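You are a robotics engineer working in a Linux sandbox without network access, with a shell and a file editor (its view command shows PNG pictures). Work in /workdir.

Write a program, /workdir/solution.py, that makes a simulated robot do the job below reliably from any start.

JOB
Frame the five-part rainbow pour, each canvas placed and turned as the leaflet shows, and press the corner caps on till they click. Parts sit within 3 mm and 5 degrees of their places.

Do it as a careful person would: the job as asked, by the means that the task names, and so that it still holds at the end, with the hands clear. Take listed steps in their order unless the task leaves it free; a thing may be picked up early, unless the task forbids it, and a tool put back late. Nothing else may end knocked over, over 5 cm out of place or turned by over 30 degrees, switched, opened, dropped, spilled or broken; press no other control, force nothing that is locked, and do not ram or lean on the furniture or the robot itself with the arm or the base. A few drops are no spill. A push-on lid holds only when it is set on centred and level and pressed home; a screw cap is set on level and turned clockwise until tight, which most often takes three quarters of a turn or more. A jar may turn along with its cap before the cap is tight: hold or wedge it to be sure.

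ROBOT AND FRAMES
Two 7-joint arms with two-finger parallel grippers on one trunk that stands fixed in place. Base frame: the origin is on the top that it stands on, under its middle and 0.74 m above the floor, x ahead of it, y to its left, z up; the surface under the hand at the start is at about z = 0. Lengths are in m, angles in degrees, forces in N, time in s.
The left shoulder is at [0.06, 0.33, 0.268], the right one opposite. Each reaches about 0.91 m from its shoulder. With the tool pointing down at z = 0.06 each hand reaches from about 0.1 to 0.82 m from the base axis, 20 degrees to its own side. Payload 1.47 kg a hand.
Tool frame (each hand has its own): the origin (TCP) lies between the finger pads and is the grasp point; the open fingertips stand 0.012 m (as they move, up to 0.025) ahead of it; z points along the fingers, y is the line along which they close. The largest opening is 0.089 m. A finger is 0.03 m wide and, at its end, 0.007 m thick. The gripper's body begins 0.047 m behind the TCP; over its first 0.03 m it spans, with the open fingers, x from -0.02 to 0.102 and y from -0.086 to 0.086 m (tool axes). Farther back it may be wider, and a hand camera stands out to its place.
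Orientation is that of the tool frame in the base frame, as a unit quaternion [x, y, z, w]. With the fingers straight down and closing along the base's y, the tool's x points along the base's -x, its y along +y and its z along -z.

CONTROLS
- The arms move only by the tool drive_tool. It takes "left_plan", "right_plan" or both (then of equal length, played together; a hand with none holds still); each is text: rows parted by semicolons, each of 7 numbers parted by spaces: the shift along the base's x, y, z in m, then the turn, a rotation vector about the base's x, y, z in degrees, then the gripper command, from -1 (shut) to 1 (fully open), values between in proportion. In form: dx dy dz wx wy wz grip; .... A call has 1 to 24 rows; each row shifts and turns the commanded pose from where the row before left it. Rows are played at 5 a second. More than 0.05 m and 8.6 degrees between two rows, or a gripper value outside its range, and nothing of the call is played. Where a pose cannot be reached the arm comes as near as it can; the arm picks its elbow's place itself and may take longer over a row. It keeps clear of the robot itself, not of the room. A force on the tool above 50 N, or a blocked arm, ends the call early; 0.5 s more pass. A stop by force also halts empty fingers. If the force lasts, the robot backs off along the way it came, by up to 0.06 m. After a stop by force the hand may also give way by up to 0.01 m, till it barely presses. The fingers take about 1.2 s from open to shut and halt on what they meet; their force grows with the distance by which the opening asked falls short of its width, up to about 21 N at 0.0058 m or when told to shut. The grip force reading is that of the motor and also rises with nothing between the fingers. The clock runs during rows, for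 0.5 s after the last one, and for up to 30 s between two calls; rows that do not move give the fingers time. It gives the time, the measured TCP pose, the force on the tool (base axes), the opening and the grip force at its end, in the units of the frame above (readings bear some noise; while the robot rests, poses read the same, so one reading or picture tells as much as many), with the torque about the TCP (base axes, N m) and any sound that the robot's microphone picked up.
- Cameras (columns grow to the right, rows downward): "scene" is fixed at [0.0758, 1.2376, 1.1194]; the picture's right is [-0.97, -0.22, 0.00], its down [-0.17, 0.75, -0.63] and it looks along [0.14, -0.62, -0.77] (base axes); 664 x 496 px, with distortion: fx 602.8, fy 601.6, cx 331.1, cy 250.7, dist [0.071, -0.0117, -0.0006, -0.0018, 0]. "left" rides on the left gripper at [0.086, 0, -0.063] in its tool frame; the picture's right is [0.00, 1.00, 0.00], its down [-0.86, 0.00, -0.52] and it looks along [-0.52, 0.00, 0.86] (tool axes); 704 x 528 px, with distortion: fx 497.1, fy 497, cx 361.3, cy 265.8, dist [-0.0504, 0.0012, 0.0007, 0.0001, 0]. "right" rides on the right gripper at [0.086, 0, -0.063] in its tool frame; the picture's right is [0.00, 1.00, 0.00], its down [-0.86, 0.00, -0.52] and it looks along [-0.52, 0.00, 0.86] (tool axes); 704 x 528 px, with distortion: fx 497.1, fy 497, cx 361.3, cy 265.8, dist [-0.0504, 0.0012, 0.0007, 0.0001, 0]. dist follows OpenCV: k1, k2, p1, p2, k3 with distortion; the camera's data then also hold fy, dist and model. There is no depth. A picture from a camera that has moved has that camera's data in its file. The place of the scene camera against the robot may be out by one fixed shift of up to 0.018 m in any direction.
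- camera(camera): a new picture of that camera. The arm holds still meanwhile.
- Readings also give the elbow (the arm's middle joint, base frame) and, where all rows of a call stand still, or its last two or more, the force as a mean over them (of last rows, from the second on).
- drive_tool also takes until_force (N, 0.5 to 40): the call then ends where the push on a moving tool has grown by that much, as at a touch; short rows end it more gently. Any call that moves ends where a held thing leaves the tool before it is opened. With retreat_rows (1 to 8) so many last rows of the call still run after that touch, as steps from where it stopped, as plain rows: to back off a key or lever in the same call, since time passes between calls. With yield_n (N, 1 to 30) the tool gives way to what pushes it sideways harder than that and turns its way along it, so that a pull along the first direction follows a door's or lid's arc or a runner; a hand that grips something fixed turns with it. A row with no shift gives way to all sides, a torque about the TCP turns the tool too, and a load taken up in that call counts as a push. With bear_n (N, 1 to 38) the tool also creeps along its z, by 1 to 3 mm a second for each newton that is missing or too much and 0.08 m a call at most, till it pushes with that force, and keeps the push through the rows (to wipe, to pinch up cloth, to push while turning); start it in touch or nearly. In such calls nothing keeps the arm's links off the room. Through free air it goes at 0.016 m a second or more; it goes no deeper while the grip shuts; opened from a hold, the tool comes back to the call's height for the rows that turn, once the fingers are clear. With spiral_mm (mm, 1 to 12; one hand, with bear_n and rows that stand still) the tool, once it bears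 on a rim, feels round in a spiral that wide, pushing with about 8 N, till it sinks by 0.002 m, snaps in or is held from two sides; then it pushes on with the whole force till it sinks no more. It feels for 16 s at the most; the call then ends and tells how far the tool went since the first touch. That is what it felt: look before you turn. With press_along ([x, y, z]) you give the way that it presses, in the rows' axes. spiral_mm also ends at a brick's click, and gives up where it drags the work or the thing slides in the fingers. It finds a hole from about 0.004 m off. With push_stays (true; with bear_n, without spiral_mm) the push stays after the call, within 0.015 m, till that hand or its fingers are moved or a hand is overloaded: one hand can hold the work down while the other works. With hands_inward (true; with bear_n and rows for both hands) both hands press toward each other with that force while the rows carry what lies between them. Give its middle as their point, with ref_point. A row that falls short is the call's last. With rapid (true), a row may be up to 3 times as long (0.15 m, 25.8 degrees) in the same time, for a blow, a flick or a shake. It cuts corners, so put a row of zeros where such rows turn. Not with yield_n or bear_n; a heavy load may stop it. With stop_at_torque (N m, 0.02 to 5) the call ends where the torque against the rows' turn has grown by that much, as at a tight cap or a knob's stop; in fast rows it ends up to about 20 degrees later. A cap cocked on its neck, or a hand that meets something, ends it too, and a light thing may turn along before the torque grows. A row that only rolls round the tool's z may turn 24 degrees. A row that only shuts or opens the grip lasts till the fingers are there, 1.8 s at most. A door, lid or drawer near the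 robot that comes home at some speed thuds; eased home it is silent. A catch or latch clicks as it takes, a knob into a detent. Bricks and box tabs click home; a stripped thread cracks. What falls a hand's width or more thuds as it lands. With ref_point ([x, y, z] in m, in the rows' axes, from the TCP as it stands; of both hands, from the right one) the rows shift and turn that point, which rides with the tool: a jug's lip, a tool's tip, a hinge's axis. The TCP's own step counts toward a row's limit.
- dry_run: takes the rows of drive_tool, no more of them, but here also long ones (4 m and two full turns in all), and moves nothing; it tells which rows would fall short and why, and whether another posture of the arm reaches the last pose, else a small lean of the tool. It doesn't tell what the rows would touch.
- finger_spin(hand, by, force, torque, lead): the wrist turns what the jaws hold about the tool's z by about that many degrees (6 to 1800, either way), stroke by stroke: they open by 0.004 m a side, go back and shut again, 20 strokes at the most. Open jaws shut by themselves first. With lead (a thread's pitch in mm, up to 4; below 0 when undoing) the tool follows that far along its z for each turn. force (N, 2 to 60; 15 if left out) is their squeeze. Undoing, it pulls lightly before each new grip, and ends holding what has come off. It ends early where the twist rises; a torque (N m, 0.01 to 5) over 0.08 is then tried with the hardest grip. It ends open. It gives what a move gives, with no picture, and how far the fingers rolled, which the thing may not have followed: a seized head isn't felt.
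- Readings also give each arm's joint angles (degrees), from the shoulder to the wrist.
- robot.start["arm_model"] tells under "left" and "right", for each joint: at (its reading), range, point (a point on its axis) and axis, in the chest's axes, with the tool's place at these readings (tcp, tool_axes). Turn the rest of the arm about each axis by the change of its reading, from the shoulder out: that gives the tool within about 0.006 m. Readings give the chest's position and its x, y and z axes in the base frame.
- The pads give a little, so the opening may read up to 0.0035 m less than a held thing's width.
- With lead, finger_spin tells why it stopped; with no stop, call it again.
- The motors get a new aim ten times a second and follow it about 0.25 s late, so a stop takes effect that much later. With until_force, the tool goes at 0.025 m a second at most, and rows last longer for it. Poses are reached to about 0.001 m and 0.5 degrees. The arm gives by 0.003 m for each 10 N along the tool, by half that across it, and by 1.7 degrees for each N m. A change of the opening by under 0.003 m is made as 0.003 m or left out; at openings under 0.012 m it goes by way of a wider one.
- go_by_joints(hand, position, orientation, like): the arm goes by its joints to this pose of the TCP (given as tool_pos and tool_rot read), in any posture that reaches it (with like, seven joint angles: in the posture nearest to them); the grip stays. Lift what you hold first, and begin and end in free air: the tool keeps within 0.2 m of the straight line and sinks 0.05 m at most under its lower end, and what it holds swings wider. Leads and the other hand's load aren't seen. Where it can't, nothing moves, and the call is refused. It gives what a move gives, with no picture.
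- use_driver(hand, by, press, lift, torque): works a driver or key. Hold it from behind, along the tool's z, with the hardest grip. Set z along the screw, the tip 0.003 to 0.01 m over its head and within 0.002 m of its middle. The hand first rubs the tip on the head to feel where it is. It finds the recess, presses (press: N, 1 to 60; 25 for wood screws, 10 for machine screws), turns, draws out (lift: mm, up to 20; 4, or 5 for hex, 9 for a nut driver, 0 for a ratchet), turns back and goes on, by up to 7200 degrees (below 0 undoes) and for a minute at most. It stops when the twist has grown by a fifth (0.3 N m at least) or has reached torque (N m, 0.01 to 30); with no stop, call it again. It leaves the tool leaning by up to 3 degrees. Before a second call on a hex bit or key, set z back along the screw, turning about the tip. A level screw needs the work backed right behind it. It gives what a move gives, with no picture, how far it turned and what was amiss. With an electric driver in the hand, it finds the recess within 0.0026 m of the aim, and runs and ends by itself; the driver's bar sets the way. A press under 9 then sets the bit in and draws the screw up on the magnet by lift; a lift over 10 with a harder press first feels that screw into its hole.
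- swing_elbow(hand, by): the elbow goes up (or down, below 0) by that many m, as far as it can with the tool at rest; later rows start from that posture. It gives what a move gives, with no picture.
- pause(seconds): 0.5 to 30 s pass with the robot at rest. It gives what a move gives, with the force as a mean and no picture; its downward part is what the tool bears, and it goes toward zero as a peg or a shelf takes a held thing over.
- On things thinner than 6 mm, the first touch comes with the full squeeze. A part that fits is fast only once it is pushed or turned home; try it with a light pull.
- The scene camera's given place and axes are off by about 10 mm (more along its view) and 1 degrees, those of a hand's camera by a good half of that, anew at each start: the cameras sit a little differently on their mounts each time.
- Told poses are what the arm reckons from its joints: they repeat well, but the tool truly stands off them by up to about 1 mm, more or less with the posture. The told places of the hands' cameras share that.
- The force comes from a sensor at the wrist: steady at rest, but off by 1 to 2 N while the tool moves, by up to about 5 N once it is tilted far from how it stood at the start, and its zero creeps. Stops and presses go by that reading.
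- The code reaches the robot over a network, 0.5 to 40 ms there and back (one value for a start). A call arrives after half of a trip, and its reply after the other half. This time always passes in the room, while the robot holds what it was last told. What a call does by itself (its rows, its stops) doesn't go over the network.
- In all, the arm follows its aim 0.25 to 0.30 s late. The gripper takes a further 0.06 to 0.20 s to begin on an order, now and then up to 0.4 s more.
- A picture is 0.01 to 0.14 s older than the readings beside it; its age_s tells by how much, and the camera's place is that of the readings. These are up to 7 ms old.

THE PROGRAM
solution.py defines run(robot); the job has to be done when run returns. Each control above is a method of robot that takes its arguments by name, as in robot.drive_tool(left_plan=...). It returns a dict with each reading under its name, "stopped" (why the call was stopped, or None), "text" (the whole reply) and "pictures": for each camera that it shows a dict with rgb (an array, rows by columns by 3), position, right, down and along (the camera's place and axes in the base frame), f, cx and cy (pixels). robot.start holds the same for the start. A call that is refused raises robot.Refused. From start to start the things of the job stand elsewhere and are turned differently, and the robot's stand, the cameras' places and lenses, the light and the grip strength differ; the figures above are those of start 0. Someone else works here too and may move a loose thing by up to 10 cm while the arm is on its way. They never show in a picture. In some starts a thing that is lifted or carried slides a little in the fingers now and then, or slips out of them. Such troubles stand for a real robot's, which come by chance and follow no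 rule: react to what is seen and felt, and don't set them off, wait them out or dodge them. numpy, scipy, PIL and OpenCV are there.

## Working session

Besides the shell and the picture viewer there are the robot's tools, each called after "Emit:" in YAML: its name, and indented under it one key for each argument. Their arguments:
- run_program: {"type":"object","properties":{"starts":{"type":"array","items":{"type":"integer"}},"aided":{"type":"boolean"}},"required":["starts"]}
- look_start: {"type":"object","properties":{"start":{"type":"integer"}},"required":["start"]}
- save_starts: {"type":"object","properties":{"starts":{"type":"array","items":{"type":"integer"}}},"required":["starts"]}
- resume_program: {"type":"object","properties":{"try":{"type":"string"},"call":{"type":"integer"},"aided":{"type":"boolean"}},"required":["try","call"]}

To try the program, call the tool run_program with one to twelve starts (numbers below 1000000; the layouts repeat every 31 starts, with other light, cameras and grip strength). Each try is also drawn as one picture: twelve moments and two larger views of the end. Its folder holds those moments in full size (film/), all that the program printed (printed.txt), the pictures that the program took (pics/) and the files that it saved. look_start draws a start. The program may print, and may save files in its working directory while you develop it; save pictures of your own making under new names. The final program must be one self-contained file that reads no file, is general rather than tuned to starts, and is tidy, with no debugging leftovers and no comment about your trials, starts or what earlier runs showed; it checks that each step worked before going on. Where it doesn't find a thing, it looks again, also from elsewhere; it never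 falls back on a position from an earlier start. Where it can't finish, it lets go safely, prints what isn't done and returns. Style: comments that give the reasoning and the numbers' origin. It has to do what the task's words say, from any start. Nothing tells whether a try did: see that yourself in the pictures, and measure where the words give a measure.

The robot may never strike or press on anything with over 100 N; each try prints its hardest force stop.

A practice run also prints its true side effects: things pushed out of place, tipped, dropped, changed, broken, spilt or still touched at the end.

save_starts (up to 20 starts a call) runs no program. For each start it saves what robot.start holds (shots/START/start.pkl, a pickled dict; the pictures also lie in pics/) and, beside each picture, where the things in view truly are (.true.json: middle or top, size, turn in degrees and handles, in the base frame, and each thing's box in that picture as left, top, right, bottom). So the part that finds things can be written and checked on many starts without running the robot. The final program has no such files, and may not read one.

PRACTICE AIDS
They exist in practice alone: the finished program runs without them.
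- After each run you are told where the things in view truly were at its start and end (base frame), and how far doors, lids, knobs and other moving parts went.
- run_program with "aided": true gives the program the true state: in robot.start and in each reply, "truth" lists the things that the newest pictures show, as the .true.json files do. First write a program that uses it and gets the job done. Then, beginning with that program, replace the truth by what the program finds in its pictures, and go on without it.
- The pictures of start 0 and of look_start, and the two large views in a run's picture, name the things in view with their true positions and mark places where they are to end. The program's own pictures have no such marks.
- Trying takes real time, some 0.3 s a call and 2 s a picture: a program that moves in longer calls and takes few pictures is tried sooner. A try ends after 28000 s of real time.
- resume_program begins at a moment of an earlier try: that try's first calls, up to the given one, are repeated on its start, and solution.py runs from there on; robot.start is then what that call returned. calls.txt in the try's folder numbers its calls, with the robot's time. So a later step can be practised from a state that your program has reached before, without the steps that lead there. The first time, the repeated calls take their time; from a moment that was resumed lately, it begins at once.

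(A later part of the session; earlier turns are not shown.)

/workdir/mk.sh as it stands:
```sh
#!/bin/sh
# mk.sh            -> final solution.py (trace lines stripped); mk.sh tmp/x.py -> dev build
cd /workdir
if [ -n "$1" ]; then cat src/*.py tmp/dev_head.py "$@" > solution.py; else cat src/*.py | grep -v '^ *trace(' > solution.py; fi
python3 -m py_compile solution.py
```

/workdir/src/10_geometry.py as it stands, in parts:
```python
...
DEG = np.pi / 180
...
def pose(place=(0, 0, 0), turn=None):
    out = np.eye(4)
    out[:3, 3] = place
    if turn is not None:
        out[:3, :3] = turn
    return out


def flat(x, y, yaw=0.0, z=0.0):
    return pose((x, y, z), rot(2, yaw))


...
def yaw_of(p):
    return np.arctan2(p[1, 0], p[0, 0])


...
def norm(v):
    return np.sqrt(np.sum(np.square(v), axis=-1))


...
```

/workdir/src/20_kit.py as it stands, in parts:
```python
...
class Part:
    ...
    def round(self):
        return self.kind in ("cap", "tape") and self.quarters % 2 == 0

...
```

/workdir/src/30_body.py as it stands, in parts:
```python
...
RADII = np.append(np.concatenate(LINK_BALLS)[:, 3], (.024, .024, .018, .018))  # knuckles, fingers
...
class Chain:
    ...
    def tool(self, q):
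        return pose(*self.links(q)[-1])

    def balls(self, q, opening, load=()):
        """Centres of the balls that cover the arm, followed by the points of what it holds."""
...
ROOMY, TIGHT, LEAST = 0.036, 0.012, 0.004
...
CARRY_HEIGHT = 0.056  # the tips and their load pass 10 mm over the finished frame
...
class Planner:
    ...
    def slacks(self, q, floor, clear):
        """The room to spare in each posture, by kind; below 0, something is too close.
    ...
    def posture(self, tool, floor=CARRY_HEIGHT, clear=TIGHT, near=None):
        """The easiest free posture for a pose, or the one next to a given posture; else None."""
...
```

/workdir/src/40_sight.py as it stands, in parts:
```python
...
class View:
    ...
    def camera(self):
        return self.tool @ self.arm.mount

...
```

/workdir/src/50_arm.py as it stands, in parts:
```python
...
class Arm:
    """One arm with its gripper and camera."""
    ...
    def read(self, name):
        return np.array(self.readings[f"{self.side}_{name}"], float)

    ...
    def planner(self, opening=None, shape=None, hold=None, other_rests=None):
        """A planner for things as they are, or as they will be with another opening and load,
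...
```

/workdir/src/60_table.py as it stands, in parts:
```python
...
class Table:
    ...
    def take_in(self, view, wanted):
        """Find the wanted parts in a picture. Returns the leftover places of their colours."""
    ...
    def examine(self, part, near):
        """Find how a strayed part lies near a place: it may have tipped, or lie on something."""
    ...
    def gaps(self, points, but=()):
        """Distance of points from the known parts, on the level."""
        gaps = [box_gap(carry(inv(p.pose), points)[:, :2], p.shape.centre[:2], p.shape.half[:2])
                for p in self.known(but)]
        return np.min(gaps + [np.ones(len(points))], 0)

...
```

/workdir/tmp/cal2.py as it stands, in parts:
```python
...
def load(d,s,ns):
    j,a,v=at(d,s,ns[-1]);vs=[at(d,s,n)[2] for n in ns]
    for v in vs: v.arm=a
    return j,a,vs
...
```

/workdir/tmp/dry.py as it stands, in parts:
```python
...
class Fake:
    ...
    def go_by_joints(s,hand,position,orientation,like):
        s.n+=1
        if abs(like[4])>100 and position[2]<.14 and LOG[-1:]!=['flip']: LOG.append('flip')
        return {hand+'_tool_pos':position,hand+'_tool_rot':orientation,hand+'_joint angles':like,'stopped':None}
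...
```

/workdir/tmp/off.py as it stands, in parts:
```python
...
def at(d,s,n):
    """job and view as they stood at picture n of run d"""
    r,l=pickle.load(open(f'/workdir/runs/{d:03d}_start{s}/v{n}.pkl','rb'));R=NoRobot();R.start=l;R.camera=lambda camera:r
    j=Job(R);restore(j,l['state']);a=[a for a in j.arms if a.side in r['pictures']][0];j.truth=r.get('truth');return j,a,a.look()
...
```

```bash
cd /workdir && cat > tmp/t20.py <<'E'
import sys;__name__='x';exec(open('/workdir/tmp/t4.py').read())
np.set_printoptions(precision=3)
for n in (126,127,128,129):
    j,a,v=at(61,92,n)
    L=j.room.leaflet;print(n,a.side,a.readings['clock'],L[:3,3],yaw_of(L)/DEG,[t for t in j.truth if 'leaf' in t['name']])
    print('  post',np.round(j.arms[0].posture/DEG),j.arms[0].pose[:3,3])
E
python3 tmp/t20.py; grep -n 'advance call 5[0-9][0-9]' runs/061_start92/log.txt; awk '/advance call 4[89]/{f=1} f{print; c++} c>34{exit}' runs/061_start92/log.txt | cut -c1-230; cat tmp/dev_head.py
```

```text
126 left 732.3 [0.648 0.341 0.   ] -92.9662988071685 [{'name': 'frame leaflet', 'centre': [0.625, 0.342, 0.133], 'size': [0.42, 0.193, 0.265], 'yaw': -92.0, 'tilt': 0, 'foot_top_z': [0.0, 0.265]}]
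  post [-51. -19.  -0. 158.  -0.  42. 132.] [0.258 0.085 0.109]
127 left 738.7 [0.648 0.341 0.   ] -92.9662988071685 []
  post [-61.  52. -10.  62.  -3.  70. 105.] [ 0.281 -0.304  0.099]
128 left 762.3 [0.648 0.341 0.   ] -92.9662988071685 []
  post [  -6.  -18.   -8.  104.   22.  115. -127.] [0.351 0.351 0.431]
129 right 781.3 [0.648 0.341 0.   ] -92.9662988071685 [{'name': 'frame leaflet', 'centre': [0.516, 0.696, 0.133], 'size': [0.42, 0.193, 0.265], 'yaw': -137.0, 'tilt': 0, 'foot_top_z': [0.0, 0.265]}]
  post [ 83. -44.   2. 163.   1.  61.  -1.] [0.082 0.576 0.17 ]
199:   v126 advance call 504 t 732.30
202:   v127 advance call 520 t 758.00
206:   v131 advance call 540 t 793.90
209:   v132 advance call 549 t 809.10
214:   v134 advance call 557 t 816.70
217:   v138 advance call 566 t 828.20
220:   v138 advance call 568 t 833.60
223:   v138 advance call 569 t 836.70
226:   v138 advance call 570 t 840.30
229:   v138 advance call 571 t 843.70
232:   v138 advance call 572 t 846.70
235:   v138 advance call 573 t 848.30
238:   v138 advance call 574 t 851.20
241:   v138 advance call 575 t 852.90
244:   v138 advance call 576 t 856.30
247:   v138 advance call 577 t 857.80
250:   v138 advance call 578 t 860.70
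253:   v138 advance call 579 t 862.10
256:   v138 advance call 580 t 863.50
259:   v138 advance call 581 t 867.90
262:   v138 advance call 582 t 869.50
265:   v138 advance call 583 t 870.80
268:   v138 advance call 584 t 873.50
272:   v139 advance call 586 t 876.90
275:   v143 advance call 595 t 890.20
   v122 advance call 482 t 703.60
   v122 == short rail left 0.06 0.00
   v124 hold 0.99 [ 0.1   0.    0.19 -0.   -0.06  0.  ]
   v124 board 0.95 [ 0.43  0.45 -0.06  0.05]
   v124 alone 0.00 [0. 0. 0. 0.] [267.16 271.11   0.89] -92.79
   v125 hold 1.00 [ 0.04 -0.    0.02  0.   -0.03  0.  ]
   v125 board 0.94 [0.13 0.   0.33 0.04]
   v125 alone 0.00 [0. 0. 0. 0.] [267.29 271.11   1.22] -92.75
   v125 above [-0.25 -0.03] -0.12
   v125 peck 0 2.20 [-0.24 -0.23 -2.03] [-0.2  -0.01  0.3 ] -0.06
   v125 peck 0 4.20 [-0.28 -0.13 -3.93] [-0.39 -0.32  0.1 ] -0.08
   v125 peck 0 6.20 [ 0.03 -0.02 -6.23] [-0.29 -0.21  0.2 ] -0.05
   v125 peck 0 8.20 [-0.09  0.33 -8.23] [-0.49 -0.22  0.3 ] -0.08
   v125 peck 0 10.20 [ -0.03  -0.   -10.53] [-0.3  -0.01  0.6 ] -0.06
   v125 peck 0 12.20 [ -0.05   0.19 -11.93] [-0.29 -0.11  0.3 ] -0.06
   v125 down [-0.44 -0.13  0.47]
   v126 board 0.97 [ 0.33  0.12 -0.38 -0.1 ]
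   v126 alone 0.93 [-0.56  0.26 -0.11 -0.05] [267.06 271.49   0.73] -92.91
   v126 seat short rail 1.00 [ 0.24 -0.28 -0.08  0.    0.    0.03]
   v126 advance call 504 t 732.30
   v126 == short rail left 2.01 1.35
Setback: DROPPED short rail 0 0 4
   v127 advance call 520 t 758.00
A viewpoint is left out: left arm: stopped (left hand): the force on the tool passed its limit at 188 N (the readings are from after the stop); the commanded pose is now the measured one
   v131 match short rail [280.49 506.11  -3.88] 0.15 [1.   1.   1.   0.94 1.   0.89 1.  ]
   v131 examined 0.77 1 [281.5  510.28  -1.98] -8.15 0.71
   v131 advance call 540 t 793.90
   v131 == turn short rail 1 left [0.37 0.57]
Setback: left arm: stopped (left hand): the force on the tool passed its limit at 125 N (the readings are from after the stop); the commanded pose is now the measured one
   v132 advance call 549 t 809.10
   v133 hold 0.99 [ 0.03  0.    0.15 -0.02 -0.03  0.01]
   v133 == turn short rail 1 left [0.35 0.6 ]
   v134 wide short rail 0.26 0.65 [4.38 0.66 0.23]
Setback: the short rail is no longer where it was
   v134 advance call 557 t 816.70

# ======== DEV
import pickle, time
np.set_printoptions(precision=2, suppress=True, linewidth=200)
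TRUTH={};NV=[0];JOB=[]
def allparts(t): return [t.board,t.tape]+t.parts
def dump(j):
    P=allparts(j.table);ix=lambda p:None if p is None else P.index(p)
    return dict(parts=[(p.pose,p.last_seen,p.quarters) for p in P],seated={ix(p):o for p,o in j.table.seated.items()},top=j.table.top,room=dict(j.room.__dict__),surveyed=j.surveyed,
      arms=[dict(mount=a.mount,calibrated=a.calibrated,aim=a.aim,opening=a.opening,hold=a.hold,part=ix(a.part),refused=list(a.refused)) for a in j.arms],seats=[(ix(s.part),s.pressed,s.checked) for st in j.steps for s in st])
def restore(j,d):
    P=allparts(j.table);ob=lambda i:None if i is None else P[i]
    for p,(a,b,*q) in zip(P,d['parts']):
        p.pose,p.last_seen=a,b
        if q and q[0]: p.tip(q[0])
    j.table.seated={P[i]:o for i,o in d['seated'].items()};j.table.top=d['top'];j.room.__dict__.update(d['room']);j.room.leaflet is None or j.room.set_leaflet(j.room.leaflet);j.room.widen([p.pose[:3,3] for p in j.table.parts if p.pose is not None] or [UP]);'open' in d['room'] and j.room.widen(d['top']);j.surveyed=d['surveyed']
    for a,x in zip(j.arms,d['arms']): a.__dict__.update(x);a.part=ob(x['part'])
    for s,(i,pr,*c) in zip([s for st in j.steps for s in st],d['seats']): s.part,s.pressed,s.checked=ob(i),pr,bool(c and c[0])
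def tname(t): return t['name'].replace(' mini','').replace('frame ','').replace('corner ','').replace('backboard','board').replace('masking ','')
class Spy:
    def __init__(s,r): s.r=r;s.start=r.start;s.Refused=r.Refused;s.last=r.start;s.n=0
    def __getattr__(s,k):
        def f(**a):
            try: r=getattr(s.r,k)(**a)
            except s.Refused as e: print('   REFUSED',k,np.round(a.get('position',0),3),np.round(a.get('like',0)),'from',s.last[a.get('hand','left')+'_joint angles'],str(e)[:200]);raise
            s.n+=1
            if k=='camera':
                pickle.dump((r,dict(s.last,state=dump(JOB[0]) if JOB else None,call=s.n)),open(f'v{NV[0]}.pkl','wb'));NV[0]+=1
                for t in r.get('truth') or []: TRUTH[tname(t),tuple(t['centre'])]=t
            else:
                s.last=r;h=a.get('hand') or ('left' if 'left_plan' in a else 'right')
                open('moves.txt','a').write(' '.join(map(str,(s.n,r['clock'],k[:5],h[0],r[h+'_tool_pos'],'w',r[h+'_grip_width'],'g',r[h+'_grip_force'],'F',r[h+'_force'],r.get('heard') or '',(r['stopped'] or '')[:70])))+'\n')
            return r
        return f
def setup(robot):
    robot=Spy(robot);room=Room();rd=dict(robot.start);arms=[Arm(robot,s,room,rd) for s in('left','right')];arms[0].other,arms[1].other=arms[::-1]
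    room.widen([a.pose[:3,3] for a in arms]);return robot,room,arms,Table(arms,room)
def report(table):
    o=[]
    for p in [table.board]+table.parts:
        c=[t for (n,_),t in TRUTH.items() if n==p.name]
        if p.pose is None: o.append(p.name+' MISSING')
        elif c:
            e=min(norm(p.pose[:2,3]-t['centre'][:2]) for t in c);o.append('%.1f'%(e/MM) if e<.003 else '%s OFF %.0f'%(p.name,e/MM))
    print('errors',' '.join(o))
def trace(*a): print('   v%d'%(NV[0]-1),*[('%.2f'%x if isinstance(x,float) else x) for x in a])
def begin(robot):
    robot,room,arms,table=setup(robot)
    for a in arms: a.drive(raised(a.aim,max(0.34-a.aim[2,3],0)))
    table.search([table.board])
    for a in arms:
        table.calibrate(a);d=inv(MOUNT)@a.mount;print(d[:3,3]/MM,between(np.eye(4),d)[1]/DEG,table.board.pose[:2,3]/MM,yaw_of(table.board.pose)/DEG)
    table.search(table.parts,reuse=True);print('views',NV[0],'clock',robot.last['clock']);report(table)
    if abs(wrap(yaw_of(table.board.pose)-yaw_of(room.leaflet)))>np.pi/2: table.put(table.board,table.board.pose@flat(0,0,np.pi))
    return robot,room,arms,table
def extra(l): return [x for x in l['text'].split('\n') if not x.startswith(('left_','right_','chest','clock')) and 'allow' not in x]
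def tilt_of(p): return np.arccos(np.clip(p[2, 2], -1, 1))
```

```bash
cd /workdir && sed -n 1,222p src/60_table.py
```

```text
# ---------------------------------------------------------------- knowing the table

HEADINGS = np.arange(0, 360, 30) * DEG
ALONE = np.eye(4)
UNLIKE = {"sway": 0.15, "blur": 0.4 * MM}  # by which pictures from unlike postures disagree
CLOSE = spread(0.7, 0.7, 0.7)  # by which one picture may differ from the mean of several
# The share of its outline that has to lie on edges for a part to count as seen. A rail needs more
# than the others: shifted along itself, it still has most of its outline on edges.
SURE = {"canvas": 0.55, "long rail": 0.72, "short rail": 0.72, "cap": 0.5}


class Table:
    """Where everything lies, found and kept up to date with the two hands' cameras."""

    def __init__(self, arms, room):
        self.arms, self.room = arms, room
        self.board, self.tape = Part("board"), Part("tape")
        self.parts = [Part("canvas", colour) for colour in COLOURS] + [
            Part(kind) for kind in ["long rail"] * 2 + ["short rail"] * 2 + ["cap"] * 4]
        self.seated = {}  # each part that sits on the board, and its pose in the board's frame
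        self.views = []  # of the latest search
        self.vain = 0  # searches that did not find everything
        self.top = np.vstack([BASES, (0, 0)])  # places that are known to be on the table

    def known(self, but=()):
        but = [*but, *(self.seated if self.board.pose is None else ())]
        return [p for p in [self.board, self.tape] + self.parts
                if p.pose is not None and p not in but]

    def frame(self):
        """The board and what sits on it, as one rigid group."""
        return [(self.board.shape, ALONE)] + [(p.shape, on) for p, on in self.seated.items()]

    def put(self, part, place):
        part.pose = place
        corners = carry(place, part.shape.rim(1, 0))[:, :2]
        self.top = cv2.convexHull(np.vstack([self.top, corners]).astype(np.float32))[:, 0]
        if part is not self.tape:
            self.room.widen(corners)
        if part is self.board:
            for seated, on in self.seated.items():
                seated.pose = place @ on

    def lose(self, part):
        if part.pose is not None:
            part.last_seen, part.pose = part.pose, None

    def hiders(self, views, but):
        return [(p.shape, p.pose) for p in self.known(but)] + [
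            (view.arm.part.shape, view.tool @ view.arm.hold) for view in views if view.arm.part]

    def measure(self, part, views, leeway, start=None, **options):
        """Fit a part's outline; for the board, also that of all that sits on it, with its play."""
        whole = part is self.board
        if whole and self.seated:
            options["blur"] = 0.4 * MM
        hiders = self.hiders(views, [part, *(self.seated if whole else ())])
        return fit(views, self.frame() if whole else [(part.shape, ALONE)],
                   part.pose if start is None else start, leeway, hiders, **options)

    def refit(self, part, view):
        """Measure a lying part anew, and tell whether it is still about where it was."""
        lifted = part.pose[2, 3] != 0
        measure = functools.partial(self.measure, part, [view],
                                    part.leeway(2.5, 1.5 if lifted else 0.5, lifted))
        result = measure(part.pose)
        if result.share < SURE[part.kind] + 0.1:  # seen only from afar, it may be 10 mm off
            wide = max((measure(measure(pose(shift) @ part.pose).pose)
                        for shift in grid(span(0.006, 3), span(0.006, 3), 0)),
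                       key=lambda other: other.share - 5 * norm((other.pose - part.pose)[:3, 3]))
            trace("wide", part.name, result.share, wide.share, (wide.pose - part.pose)[:3, 3] / MM)
            result = wide if wide.share > SURE[part.kind] + 0.12 else result
        if result.share < SURE[part.kind]:
            return False
        self.put(part, result.pose if lifted else level(result.pose))
        return True

    def look_at(self, points, distance, arms=None, headings=HEADINGS, **options):
        """A picture of some points, by the arm that gets there best; None if neither does."""
        offers = [(arm.viewpoint(points, distance, headings, **options), arm)
                  for arm in arms or self.arms if not arm.part]
        offers = [(offer[0] + norm(np.mean(points, 0) - arm.chain.shoulder), arm, *offer[1:])
                  for offer, arm in offers if offer]
        for _, arm, posture, tool in sorted(offers, key=first):
            try:
                arm.travel(posture, tool)
            except Setback as setback:
                print("A viewpoint is left out:", setback)
                continue
            if arm.planner(OPEN).slack(posture[None], CARRY_HEIGHT)[0] > 0:
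                arm.grip(OPEN)  # wide open, the fingers hide least
            return arm.look()
        return None

    def look_round(self, points, distance):
        """Pictures of some points from above and from two unlike sides, as far as the arms get."""
        views = [self.look_at(points, distance)]
        for _ in range(2):
            used = np.array([yaw_of(view.tool) for view in views[1:] if view])
            headings = [h for h in HEADINGS if np.all(np.abs(wrap(used - h)) > 80 * DEG)]
            views.append(self.look_at(points, distance, headings=headings, tilts=(0, 8))
                         or self.look_at(points, distance + 0.08, headings=headings))
        return [view for view in views if view]

    # ---- finding

    def board_pattern(self):
        """The board's pattern, less what the seated parts hide, and with their own colours."""
        groups = []
        for bits, points in pattern(self.board):
            for part, on in self.seated.items():
                gap = box_gap(carry(inv(on), points), part.shape.centre, part.shape.half)
                points = points[gap > (0.012 if bits == DARK else 0.002)]
            if len(points):
                groups.append((bits, points))
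        own = [(pattern(p)[0][0], carry(on, pattern(p)[0][1])) for p, on in self.seated.items()]
        if not own:
            return groups
        anything = functools.reduce(operator.or_, [bits for bits, _ in own], DARK)
        return [(anything, pattern(self.board)[0][1])] + groups + own

    def covered(self, view, bits):
        """Mask of the leaflet and of the known things that have one of these colours."""
        solids = [carry(p.pose, piece) for p in self.known() if colours(p) & bits
                  for piece in p.shape.pieces[int(p is self.board and not bits & DARK):]]
        if self.room.leaflet is not None:
            solids.append(carry(self.room.leaflet, LEAFLET_CORNERS * (1, 0.85, 1)))
        return view.cover(solids, 3) & view.shown

    def novel(self, view, part):
        """The picture's classes for finding a part that may lie on or against known things."""
        bit = pattern(part)[0][0]
        return (view.classes | HIDDEN * self.covered(view, DARK)  # on the board, black doesn't show
                | np.where(self.covered(view, bit), OLD, NEW * (view.classes & bit > 0)))

    def take_in(self, view, wanted):
        """Find the wanted parts in a picture. Returns the leftover places of their colours."""
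        leftover = []
        for name in dict.fromkeys(part.name for part in wanted):
            alike = [part for part in wanted if part.name == name and part.pose is None]
            while alike:
                part = alike.pop()
                if part.strayed:
                    leftover += [(part, np.median(points, 0)) for points, _ in patches(
                        view, self.novel(view, part), NEW, LEAST_AREA[part.kind] / 3)]
                    break
                classes = np.where(self.covered(view, ANY), PLAIN, view.classes)
                groups = self.board_pattern() if part is self.board else pattern(part)
                places, others = spot(view, classes, part, groups)
                if part.last_seen is not None:  # the board: it may only have been nudged
                    places.append(part.last_seen)
                if not any(self.accept(part, view, place) for place in places):
                    if part is not self.tape:
                        leftover += [(part, p) for p in others + [p[:3, 3] for p in places]]
                    break
        return leftover

    def accept(self, part, view, place):
        """Take a find if the picture shows nearly all of it and its outline lies on edges."""
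        if view.sees(carry(place, part.shape.rim(0.01, 0.01))).mean() < 0.8:
            return False
        result = self.measure(part, [view], part.leeway(4, 1 if view.arm.calibrated else 6), place)
        if result.share < 0.7 or self.reach(result.pose[:3, 3]) > 0.9:  # false finds show about 0.5
            return False
        self.put(part, level(result.pose))
        return True

    def examine(self, part, near):
        """Find how a strayed part lies near a place: it may have tipped, or lie on something."""
        size = part.shape.half.max() + 0.02
        views = self.look_round(near + grid(span(0.8 * size, 3), span(0.8 * size, 3), 0),
                                0.13 + 1.5 * size)
        pictures = [(view, self.novel(view, part)) for view in views]
        found = [points for view, classes in pictures
                 for points, _ in patches(view, classes, NEW, LEAST_AREA[part.kind] / 6)
                 if norm(points - near).min() < size + 0.02]
        if not found:
            return
        part.tip(0)
        groups = [(NEW, pattern(part)[0][1])] + pattern(part)
        place, share = match(pictures, groups, guesses_in(np.vstack(found)), lifted=True)
        trace("match", part.name, place[:3, 3] / MM, tilt_of(place) / DEG, share)
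        if share[0] < 0.25:
            return
        if self.over_board(carry(place, part.shape.rim(1, 0))).all():
            place[2, 3] = max(place[2, 3], BOARD_TOP)
        share, quarters, place = self.attitude(part, views, place)
        trace("examined", share, quarters, place[:3, 3] / MM, yaw_of(place) / DEG, tilt_of(place) / DEG)
        part.tip(quarters)
        foot = carry(place, part.shape.rim(1, 0))[:, 2]
        if foot.max() < 4 * MM:  # it lies on the table itself
            place = level(self.measure(part, views, part.leeway(2, 1), level(place), **UNLIKE).pose)
        if share > 0.55 and foot.min() > -5 * MM:
            self.put(part, place)
            for other in self.known([part, self.board, self.tape, *self.seated]):
                skin = carry(inv(place) @ other.pose, other.shape.skin)
                if box_gap(skin, 0, part.shape.half).min() < 0.04:  # it may have been hit
                    self.refit(other, views[0])

    def attitude(self, part, views, rough):
        """Share, quarter turns and pose of the best fit in all views, from a rough pose."""
        def tried(quarters, start):
            part.tip(quarters)
            for mm in (4, 2):
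                start = self.measure(part, views, part.leeway(mm, mm, True), start, **UNLIKE).pose
            shares = [self.measure(part, [view], CLOSE, start, sway=0.15).share for view in views]
            return np.mean([s for s in shares if s > 0] or 0), quarters, start

        fits = [tried(quarters, rough @ flat(0, 0, heading * DEG))
                for quarters, heading in ATTITUDES[part.kind]]
        share, quarters, place = max(fits, key=first)
        if part.kind == "cap" and quarters % 2 == 0:  # its outline is much the same either way up
            bore = [fit([view], [(BORE, ALONE)], fits[1][2], CLOSE).share for view in views]
            share, quarters, place = fits[int(np.median(bore) > 0.62)]  # more than a glint's arc
        part.tip(quarters)
        for jolt in np.random.default_rng(0).normal(size=(16, 6)) * 2 * part.leeway(2, 3, True):
            if share < 0.75:  # it may lie more aslant than its colours told
                jolted = tried(quarters, place @ nudge(jolt))
                share, _, place = max((share, quarters, place), jolted, key=first)
        return share, quarters, place
```

```bash
cd /workdir && cat > tmp/t20.py <<'E'
import sys;__name__='x';exec(open('/workdir/tmp/t4.py').read())
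np.set_printoptions(precision=3)
j,a,v=at(61,92,128)
T=j.table;part=[p for p in T.parts if p.pose is None];print([p.name for p in part],[p.strayed for p in part])
leads=T.take_in(v,part);print([(p.name,x) for p,x in leads])
def call(s,control,**k):
    print(s.side,control,{a:np.round(b,3) if a!='hand' and 'plan' not in a else b for a,b in k.items()})
    b=np.array(k['like'])*DEG*s.chain.signs;q=np.linspace(s.posture,b,11);P=s.planner()
    print(np.round(s.posture/DEG),np.round(b/DEG))
    for x,sl in zip(q,P.slacks(q,CARRY_HEIGHT,0)): print(s.chain.tool(x)[:3,3],s.chain.tool(x)[:3,2],sl)
    raise SystemExit
Arm.call=call
T.examine(*min(leads,key=lambda l:norm(l[1][:2]-l[0].last_seen[:2,3])))
E
python3 tmp/t20.py
```

```text
['short rail'] [True]
[('short rail', array([0.286, 0.511, 0.012]))]
left go_by_joints {'hand': 'left', 'position': array([0.395, 0.448, 0.17 ]), 'orientation': array([ 0.236,  0.882,  0.105, -0.393]), 'like': array([  2.027,  14.231,  -5.151, 114.484, -22.973,  93.635, 154.065])}
[  -6.  -18.   -8.  104.   22.  115. -127.] [  -2.   14.    5.  114.   23.   94. -154.]
[0.351 0.351 0.431] [-0.258  0.448 -0.856] [0.132 0.235 0.386 0.263 0.205 0.195 0.162 0.357]
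[0.366 0.359 0.407] [-0.3    0.442 -0.845] [0.134 0.238 0.401 0.241 0.205 0.219 0.162 0.332]
[0.379 0.368 0.383] [-0.342  0.436 -0.833] [0.136 0.24  0.416 0.217 0.205 0.242 0.162 0.307]
[0.389 0.377 0.357] [-0.382  0.429 -0.818] [0.137 0.243 0.433 0.196 0.205 0.262 0.162 0.281]
[0.397 0.387 0.331] [-0.423  0.422 -0.802] [0.138 0.245 0.437 0.177 0.205 0.281 0.162 0.255]
[0.403 0.397 0.304] [-0.462  0.415 -0.784] [0.138 0.249 0.437 0.161 0.205 0.297 0.162 0.228]
[0.406 0.407 0.277] [-0.5    0.407 -0.764] [0.138 0.252 0.436 0.147 0.205 0.312 0.162 0.201]
[0.407 0.417 0.25 ] [-0.538  0.399 -0.743] [0.138 0.256 0.436 0.136 0.205 0.324 0.162 0.173]
[0.405 0.427 0.223] [-0.574  0.39  -0.72 ] [0.137 0.26  0.436 0.128 0.205 0.335 0.162 0.147]
[0.402 0.437 0.196] [-0.61   0.381 -0.695] [0.136 0.259 0.436 0.123 0.205 0.343 0.162 0.12 ]
[0.395 0.448 0.17 ] [-0.644  0.372 -0.669] [0.119 0.258 0.436 0.12  0.205 0.349 0.138 0.094]
```

```bash
cd /workdir; cat > solution.py <<'E'
import numpy as np
def show(r):
    print({k:r[k] for k in r if k.endswith(('tool_pos','angles','tool_rot'))}, r.get('stopped'))
def run(robot):
    r=robot.pause(seconds=.5);show(r)
    r=robot.camera(camera='scene');print([t for t in r['truth'] if 'leaf' in t['name']])
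    r=robot.go_by_joints(hand='left',position=[0.395, 0.448, 0.17 ],orientation=[ 0.236,  0.882,  0.105, -0.393],like=[  2.027,  14.231,  -5.151, 114.484, -22.973,  93.635, 154.065]);show(r)
    r=robot.camera(camera='scene');print([t for t in r['truth'] if 'leaf' in t['name']])
E
```

```text
(no output)
```

Emit:
resume_program:
  try: "061_start92"
  call: 523
  aided: true

```text
start 92: the program ran to its end; ended at 770 s after 4 calls; force stops 1, the hardest at 159 N; side effects: none; picture: runs/062_start92/film.png
truly, at the start (base frame, m): frame backboard middle [0.258, 0.291, 0.02], turned -93.0 degrees; red mini canvas middle [0.28, -0.037, 0.008], turned -109.0 degrees; yellow mini canvas middle [0.162, 0.608, 0.008], turned -62.0 degrees; green mini canvas middle [0.125, 0.002, 0.008], turned 149.0 degrees; blue mini canvas middle [0.294, 0.726, 0.008], turned -73.0 degrees; purple mini canvas middle [0.445, 0.595, 0.008], turned -97.0 degrees; long frame rail middle [0.385, 0.253, 0.01], turned -92.0 degrees; short frame rail middle [0.17, 0.524, 0.01], turned -1.0 degrees; long frame rail middle [0.446, 0.35, 0.01], turned 94.0 degrees; short frame rail middle [0.267, -0.301, 0.01], turned -171.0 degrees; corner cap middle [0.321, -0.145, 0.008], turned -127.0 degrees; corner cap middle [0.51, -0.137, 0.008], turned 15.0 degrees; corner cap middle [0.194, -0.143, 0.008], turned 168.0 degrees; frame leaflet middle [0.625, 0.342, 0.133], turned -92.0 degrees
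truly, at the end (base frame, m): frame backboard middle [0.268, 0.272, 0.02], turned -93.0 degrees; red mini canvas middle [0.274, 0.408, 0.019], turned -93.0 degrees; yellow mini canvas middle [0.271, 0.34, 0.019], turned -92.0 degrees; green mini canvas middle [0.268, 0.272, 0.019], turned -93.0 degrees; blue mini canvas middle [0.265, 0.204, 0.019], turned -93.0 degrees; purple mini canvas middle [0.261, 0.136, 0.019], turned -93.0 degrees; long frame rail middle [0.192, 0.275, 0.021], turned 87.0 degrees; short frame rail middle [0.257, 0.072, 0.021], turned 18.0 degrees; long frame rail middle [0.343, 0.269, 0.021], turned 87.0 degrees; short frame rail middle [0.284, 0.509, 0.009], turned 171.0 degrees; frame leaflet middle [0.558, 0.616, 0.133], turned -129.0 degrees
{'left_tool_pos': [0.3523, 0.351, 0.432], 'left_tool_rot': [0.482, 0.834, 0.132, -0.232], 'left_joint angles': [5.5, -17.9, 8.2, 103.1, -21.7, 115.1, 127.1], 'right_tool_pos': [-0.1938, -0.4538, 0.1131], 'right_tool_rot': [0.53, 0.846, 0.045, 0.027], 'right_joint angles': [-150.9, -22.0, -3.2, 158.0, -1.6, 50.0, 91.4]} None
[]
{'left_tool_pos': [0.4059, 0.42, 0.2408], 'left_tool_rot': [0.305, 0.879, 0.103, -0.351], 'left_joint angles': [-1.1, 5.7, 2.7, 111.5, -22.9, 99.6, 147.1], 'right_tool_pos': [-0.1938, -0.4537, 0.113], 'right_tool_rot': [0.53, 0.846, 0.045, 0.027], 'right_joint angles': [-150.9, -21.9, -3.2, 158.0, -1.6, 50.0, 91.4]} stopped (left hand): the force on the tool passed its limit at 159 N (the readings are from after the stop); the commanded pose is now the measured one
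[{'name': 'frame leaflet', 'centre': [0.558, 0.616, 0.133], 'size': [0.42, 0.193, 0.265], 'yaw': -129.0, 'tilt': 0, 'foot_top_z': [0.0, 0.265]}]
```

```bash
cd /workdir; ./mk.sh; ls runs/062_start92/pics | tail; python3 -c "
import cv2,glob,numpy as np
f=sorted(glob.glob('runs/062_start92/pics/*scene*.png'))[-2:];print(f)
cv2.imwrite('tmp/a.png',np.hstack([cv2.imread(x) for x in f]))"
```

```text
576_left.json
576_left.png
578_scene.json
578_scene.png
580_scene.json
580_scene.png
['runs/062_start92/pics/578_scene.png', 'runs/062_start92/pics/580_scene.png']
```

View /workdir/tmp/a.png

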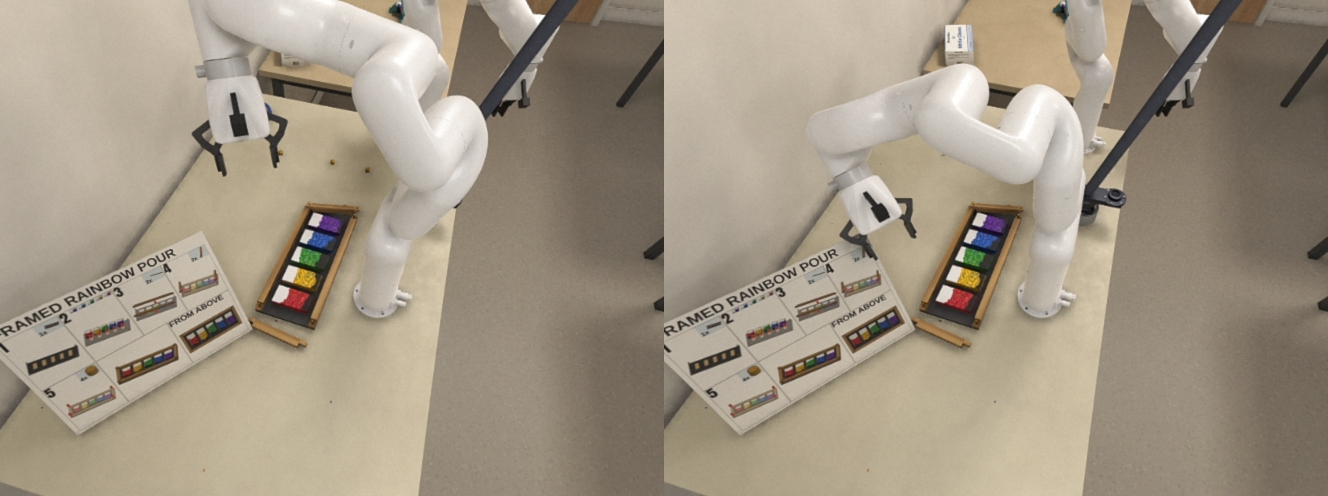

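```bash
cd /workdir && awk '$1>=503 && $1<=522' runs/061_start92/moves.txt | cut -c1-120; grep -n 'def hover' -A32 src/70_handling.py
```

```text
503 732.3 drive l [0.2575, 0.0851, 0.1093] w 0.022 g 0.0 F [0.5, 0.4, -0.8]  
505 736.1 go_by r [-0.194, -0.4538, 0.113] w 0.0224 g 0.0 F [-0.3, -0.3, -0.1]  
506 738.7 go_by l [0.2812, -0.3036, 0.0994] w 0.022 g 0.1 F [0.2, 0.4, -0.6]  
508 739.9 drive l [0.2695, -0.3013, 0.0603] w 0.022 g 0.0 F [0.1, 0.6, -0.9]  
509 741.5 drive l [0.2703, -0.301, 0.0349] w 0.022 g 0.0 F [0.5, 0.1, -0.3]  
510 742.7 drive l [0.2705, -0.301, 0.035] w 0.0179 g 21.5 F [0.6, 0.6, -0.1]  
511 744.2 drive l [0.2838, -0.2985, 0.0995] w 0.0179 g 21.8 F [0.4, 0.4, -1.2]  
512 745.8 go_by l [0.386, -0.2128, 0.1204] w 0.0179 g 22.0 F [0.3, 0.2, -1.0]  
513 747.1 go_by l [0.459, -0.1077, 0.1371] w 0.0179 g 21.9 F [1.0, 0.4, -1.5]  
514 748.5 go_by l [0.5019, 0.0089, 0.1486] w 0.0179 g 22.4 F [0.7, 0.2, -1.4]  
515 749.9 go_by l [0.5112, 0.1272, 0.1532] w 0.0179 g 21.9 F [0.5, -0.3, -1.1]  
516 752.1 go_by l [0.4919, 0.2377, 0.1526] w 0.0179 g 22.2 F [0.0, 0.8, -0.8]  
517 753.5 go_by l [0.4434, 0.3348, 0.1451] w 0.0179 g 22.0 F [0.4, 0.0, -0.6]  
518 754.9 go_by l [0.3743, 0.4088, 0.1309] w 0.0179 g 21.9 F [0.9, 0.2, -0.4]  
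519 756.3 go_by l [0.2927, 0.4564, 0.111] w 0.0179 g 21.4 F [0.5, 0.4, -1.2]  
520 758.0 drive l [0.2924, 0.4575, 0.1115] w 0.022 g 0.0 F [0.9, 0.7, -0.6]  
521 760.5 go_by l [0.3509, 0.3507, 0.4317] w 0.022 g 0.0 F [0.8, 0.5, -0.8]  
522 762.3 drive l [0.3512, 0.3507, 0.4315] w 0.0884 g 0.1 F [0.6, 0.6, -0.9]  
154:    def hover(self, arm, part, grasp, place):
155-        stroke = self.stroke(arm, part, grasp, place)
156-        if stroke is None:
157-            raise Setback(f"the {arm.side} arm cannot get at the {part.name}")
158-        self.latest = arm, place @ grasp.tool
159-        small = arm.part and part.kind == "cap"  # on the frame, it could roll into a gap
160-        arm.travel(stroke[0], over(place @ grasp.tool), self.table.over_board if small else None)
161-
162-    def remeasure(self, part, view):
163-        """Measure a lying part anew; if it is not where it was, it counts as lost."""
164-        if not self.table.refit(part, view):
165-            self.table.lose(part)
166-            raise Setback(f"the {part.name} is no longer where it was")
167-
168-    def close_on(self, arm, part, grasp, opening):
169-        goal = part.pose @ grasp.tool
170-        arm.drive(part.pose @ raised(grasp.tool, 0.025))  # a fallen part may lie aslant
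171-        if arm.feel(goal, 6):
172-            self.table.lose(self.table.board if part in self.table.seated else part)
173-            raise Setback(f"the fingers met something on their way down to the {part.name}")
174-        arm.grip(opening)
175-
176-    def pick(self, arm, part, grasp):
177-        grip = grip_on(part)
178-        if part.kind == "long rail":  # from over its middle, the camera sees neither end
179-            ends = carry(part.pose, grid((-PIN_X, PIN_X), 0, 0.01))
180-            end = ends[np.argmin(np.abs(arm.distance(ends) - HANDY))]
181-            heading = yaw_of(part.pose @ grasp.tool)
182-            view = self.table.look_at(end + grid(span(0.012, 2), span(0.012, 2), 0), 0.17, [arm],
183-                                      heading + DEG * span(40, 5))
184-            if view:
185-                self.remeasure(part, view)
186-        if arm.opening > grip.loose:
```

```bash
cd /workdir; cat > tmp/t20.py <<'E'
import sys;__name__='x';exec(open('/workdir/tmp/t4.py').read())
np.set_printoptions(precision=3)
j,a,v=at(61,92,127)
S=pickle.load(open('/workdir/runs/061_start92/states.pkl','rb'))
st=[d for k,d in S.items() if abs(k[0]-758)<.1][0]
aim=st['arms'][0]['aim'];P=a.planner();print(aim)
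b=P.posture(aim,clear=LEAST);print(np.round(b/DEG))
q=np.linspace(a.posture,b,17)
est=j.room.leaflet;true=flat(.625,.342,-92*DEG)
for x in q:
    o=[]
    for L in est,true:
        j.room.leaflet=L;B=a.chain.balls(x,.018);g=(j.room.gaps(B)-RADII)[8:];o+=[round(g.min(),3),g.argmin()+8,B[g.argmin()+8]]
    print(a.chain.tool(x)[:3,3],*o)
E
python3 tmp/t20.py
```

```text
[[-0.977 -0.03  -0.211  0.293]
 [-0.029  1.    -0.006  0.457]
 [ 0.211  0.    -0.977  0.111]
 [ 0.     0.     0.     1.   ]]
[  33.  -21.   -8.  157.    2.   55. -158.]
[ 0.281 -0.304  0.099] 0.06 28 [ 0.209 -0.315  0.191] 0.06 28 [ 0.209 -0.315  0.191]
[ 0.336 -0.264  0.11 ] 0.125 28 [ 0.274 -0.307  0.2  ] 0.125 28 [ 0.274 -0.307  0.2  ]
[ 0.385 -0.218  0.12 ] 0.185 9 [0.207 0.145 0.449] 0.185 9 [0.207 0.145 0.449]
[ 0.427 -0.167  0.128] 0.206 9 [0.214 0.171 0.467] 0.206 9 [0.214 0.171 0.467]
[ 0.462 -0.111  0.136] 0.225 9 [0.217 0.198 0.484] 0.225 9 [0.217 0.198 0.484]
[ 0.488 -0.052  0.142] 0.175 25 [ 0.526 -0.037  0.227] 0.165 25 [ 0.526 -0.037  0.227]
[0.506 0.008 0.147] 0.12 25 [0.537 0.031 0.233] 0.108 25 [0.537 0.031 0.233]
[0.515 0.069 0.15 ] 0.078 28 [0.61  0.041 0.213] 0.072 28 [0.61  0.041 0.213]
[0.516 0.129 0.152] 0.019 28 [0.615 0.135 0.215] 0.002 28 [0.615 0.135 0.215]
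[0.509 0.188 0.153] 0.037 28 [0.6   0.226 0.216] 0.019 28 [0.6   0.226 0.216]
[0.494 0.243 0.151] 0.072 28 [0.565 0.308 0.218] 0.053 28 [0.565 0.308 0.218]
[0.473 0.294 0.149] 0.111 26 [0.513 0.282 0.234] 0.092 26 [0.513 0.282 0.234]
[0.445 0.34  0.145] 0.133 26 [0.488 0.339 0.229] 0.114 26 [0.488 0.339 0.229]
[0.412 0.379 0.139] 0.163 26 [0.453 0.39  0.223] 0.142 26 [0.453 0.39  0.223]
[0.375 0.413 0.131] 0.198 26 [0.411 0.432 0.216] 0.177 26 [0.411 0.432 0.216]
[0.334 0.439 0.122] 0.16 28 [0.267 0.47  0.212] 0.16 28 [0.267 0.47  0.212]
[0.293 0.457 0.111] 0.114 28 [0.22  0.455 0.204] 0.114 28 [0.22  0.455 0.204]
```

```bash
cd /workdir && sed -n 265,350p src/40_sight.py; ls runs/061_start92/film
```

```text
    light = [np.median(view.lookup(view.rgb.min(2), view.pixels(end))) for end in (white, black)]
    return view.sees(np.vstack([white, black])).all() and light[1] > light[0]


def leaflet_pattern():
    """The two rows of five colours in the leaflet's large drawings (mm on its face)."""
    groups = []
    for k, colour in enumerate(COLOURS):
        for x, z in ((78 + 24 * k, 52), (-68 + 21.5 * k, 64.5 - 3.1 * k)):
            x, z, _ = MM * grid(x + span(5, 3), z + span(3, 3), 0).T
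            groups.append((PAINTS[colour], on_leaflet(x, z)))
    return groups


def patches(view, classes, bits, least, z=0.012):
    """Connected patches of a colour, each as points on the level z and its area (m2)."""
    mask = cv2.morphologyEx((classes & bits > 0).astype(np.uint8), cv2.MORPH_OPEN, np.ones((3, 3)))
    count, names, stats, _ = cv2.connectedComponentsWithStats(mask)
    found = []
    for k in range(1, count):
        if stats[k, cv2.CC_STAT_AREA] >= 20:
            points = view.ground(np.argwhere(names == k)[:, ::-1], z)
            depth = carry(inv(view.camera), points)[:, 2]
            area = np.sum(depth ** 3) / view.lens[0, 0] ** 2 / (view.camera[2, 3] - z)
            if area > least and depth.min() < 1.0:
                found.append((points, area))
    return found


def match(pictures, groups, guesses, lifted=False):
    """The pose near the guesses at which a pattern fits best, and each group's share.

    pictures are (view, classes), guesses (x, y, z, roll, pitch, yaw). The best dozen are jolted
    at random, less and less; only a lifted thing may leave the table.
    """
    points = np.concatenate([p for _, p in groups])
    wanted = np.concatenate([np.full(len(p), bits) for bits, p in groups])
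    member = np.concatenate([np.tile(row / len(p), (len(p), 1))
                             for row, (_, p) in zip(np.eye(len(groups)), groups)])
    size, draw = np.abs(points[:, :2]).max(0), np.random.default_rng(0)
    scale = (max(1, 12 * size[0]), 1, lifted, *(lifted * (size[::-1] > 0.03) / size[::-1] / 2),
             1 / size.max())
    for step in [*np.repeat((0.016, 0.008, 0.005, 0.003, 0.002), 1 + 3 * lifted), 0.0]:
        turns = rot(2, guesses[:, 5]) @ rot(1, guesses[:, 4]) @ rot(0, guesses[:, 3])
        placed = points @ np.swapaxes(turns, 1, 2) + guesses[:, None, :3]
        shares = np.mean([view.lookup(classes, view.pixels(placed)) & wanted > 0
                          for view, classes in pictures], 0) @ member
        order = np.argsort(0.3 * norm(guesses[:, 3:5]) - shares.sum(1) - shares[:, 0])[:12]
        place, share = pose(guesses[order[0], :3], turns[order[0]]), shares[order[0]]
        jolts = draw.normal(size=(12, 24, 6)) * draw.random((12, 24, 1)) * step * scale
        jolts[..., :3] = jolts[..., :3] @ rot(2, -guesses[order, 5])
        guesses = np.vstack([guesses[order], (guesses[order, None] + jolts).reshape(-1, 6)])
    return place, share


def guesses_in(points):
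    """First guesses for a part in a patch: along the lines between random pairs of its points."""
    a, b = points[np.random.default_rng(0).integers(len(points), size=(2, min(len(points), 1200)))]
    return np.column_stack([(a + b)[:, :2] / 2, 0 * a, np.arctan2(*(a - b).T[1::-1])])


def spot_leaflet(view):
    """The leaflet's likeliest pose, and how many of the ten colours of its pattern show there.

    First guesses come from a red and a blue patch that are three drawn canvases apart.
    """
    groups, guesses = leaflet_pattern(), []
    reds, blues = ([p.mean(0) for p, area in patches(view, view.classes, bit, 4e-5, 0.052)
                    if area < 1.2e-3] for bit in (RED, BLUE))
    for red, blue in itertools.product(reds, blues):
        if abs(norm(blue - red) - 0.072) < 0.012:
            yaw = np.arctan2(*(blue - red)[1::-1])
            guesses.append((*(red - rot(2, yaw) @ groups[0][1].mean(0))[:2], 0, 0, 0, yaw))
    if not guesses:
        return None, 0
    place, share = match([(view, view.classes)], groups, np.repeat(guesses, 12, 0))
    return place, np.sum(share > 0.6)


# Least area (m2) of a part's own colour: about half of what it shows from straight above.
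LEAST_AREA = {"board": 0.004, "canvas": 0.0009, "long rail": 0.003, "short rail": 0.0014,
              "cap": 0.0001, "tape": 0.002}


def spot(view, classes, part, groups):
    """Poses at which the picture shows a part, and the middles of its colour's other patches."""
00_0s.png
01_48s.png
02_127s.png
03_201s.png
04_316s.png
05_597s.png
06_736s.png
07_1010s.png
08_1243s.png
09_1529s.png
10_2093s.png
11_2245s.png
```

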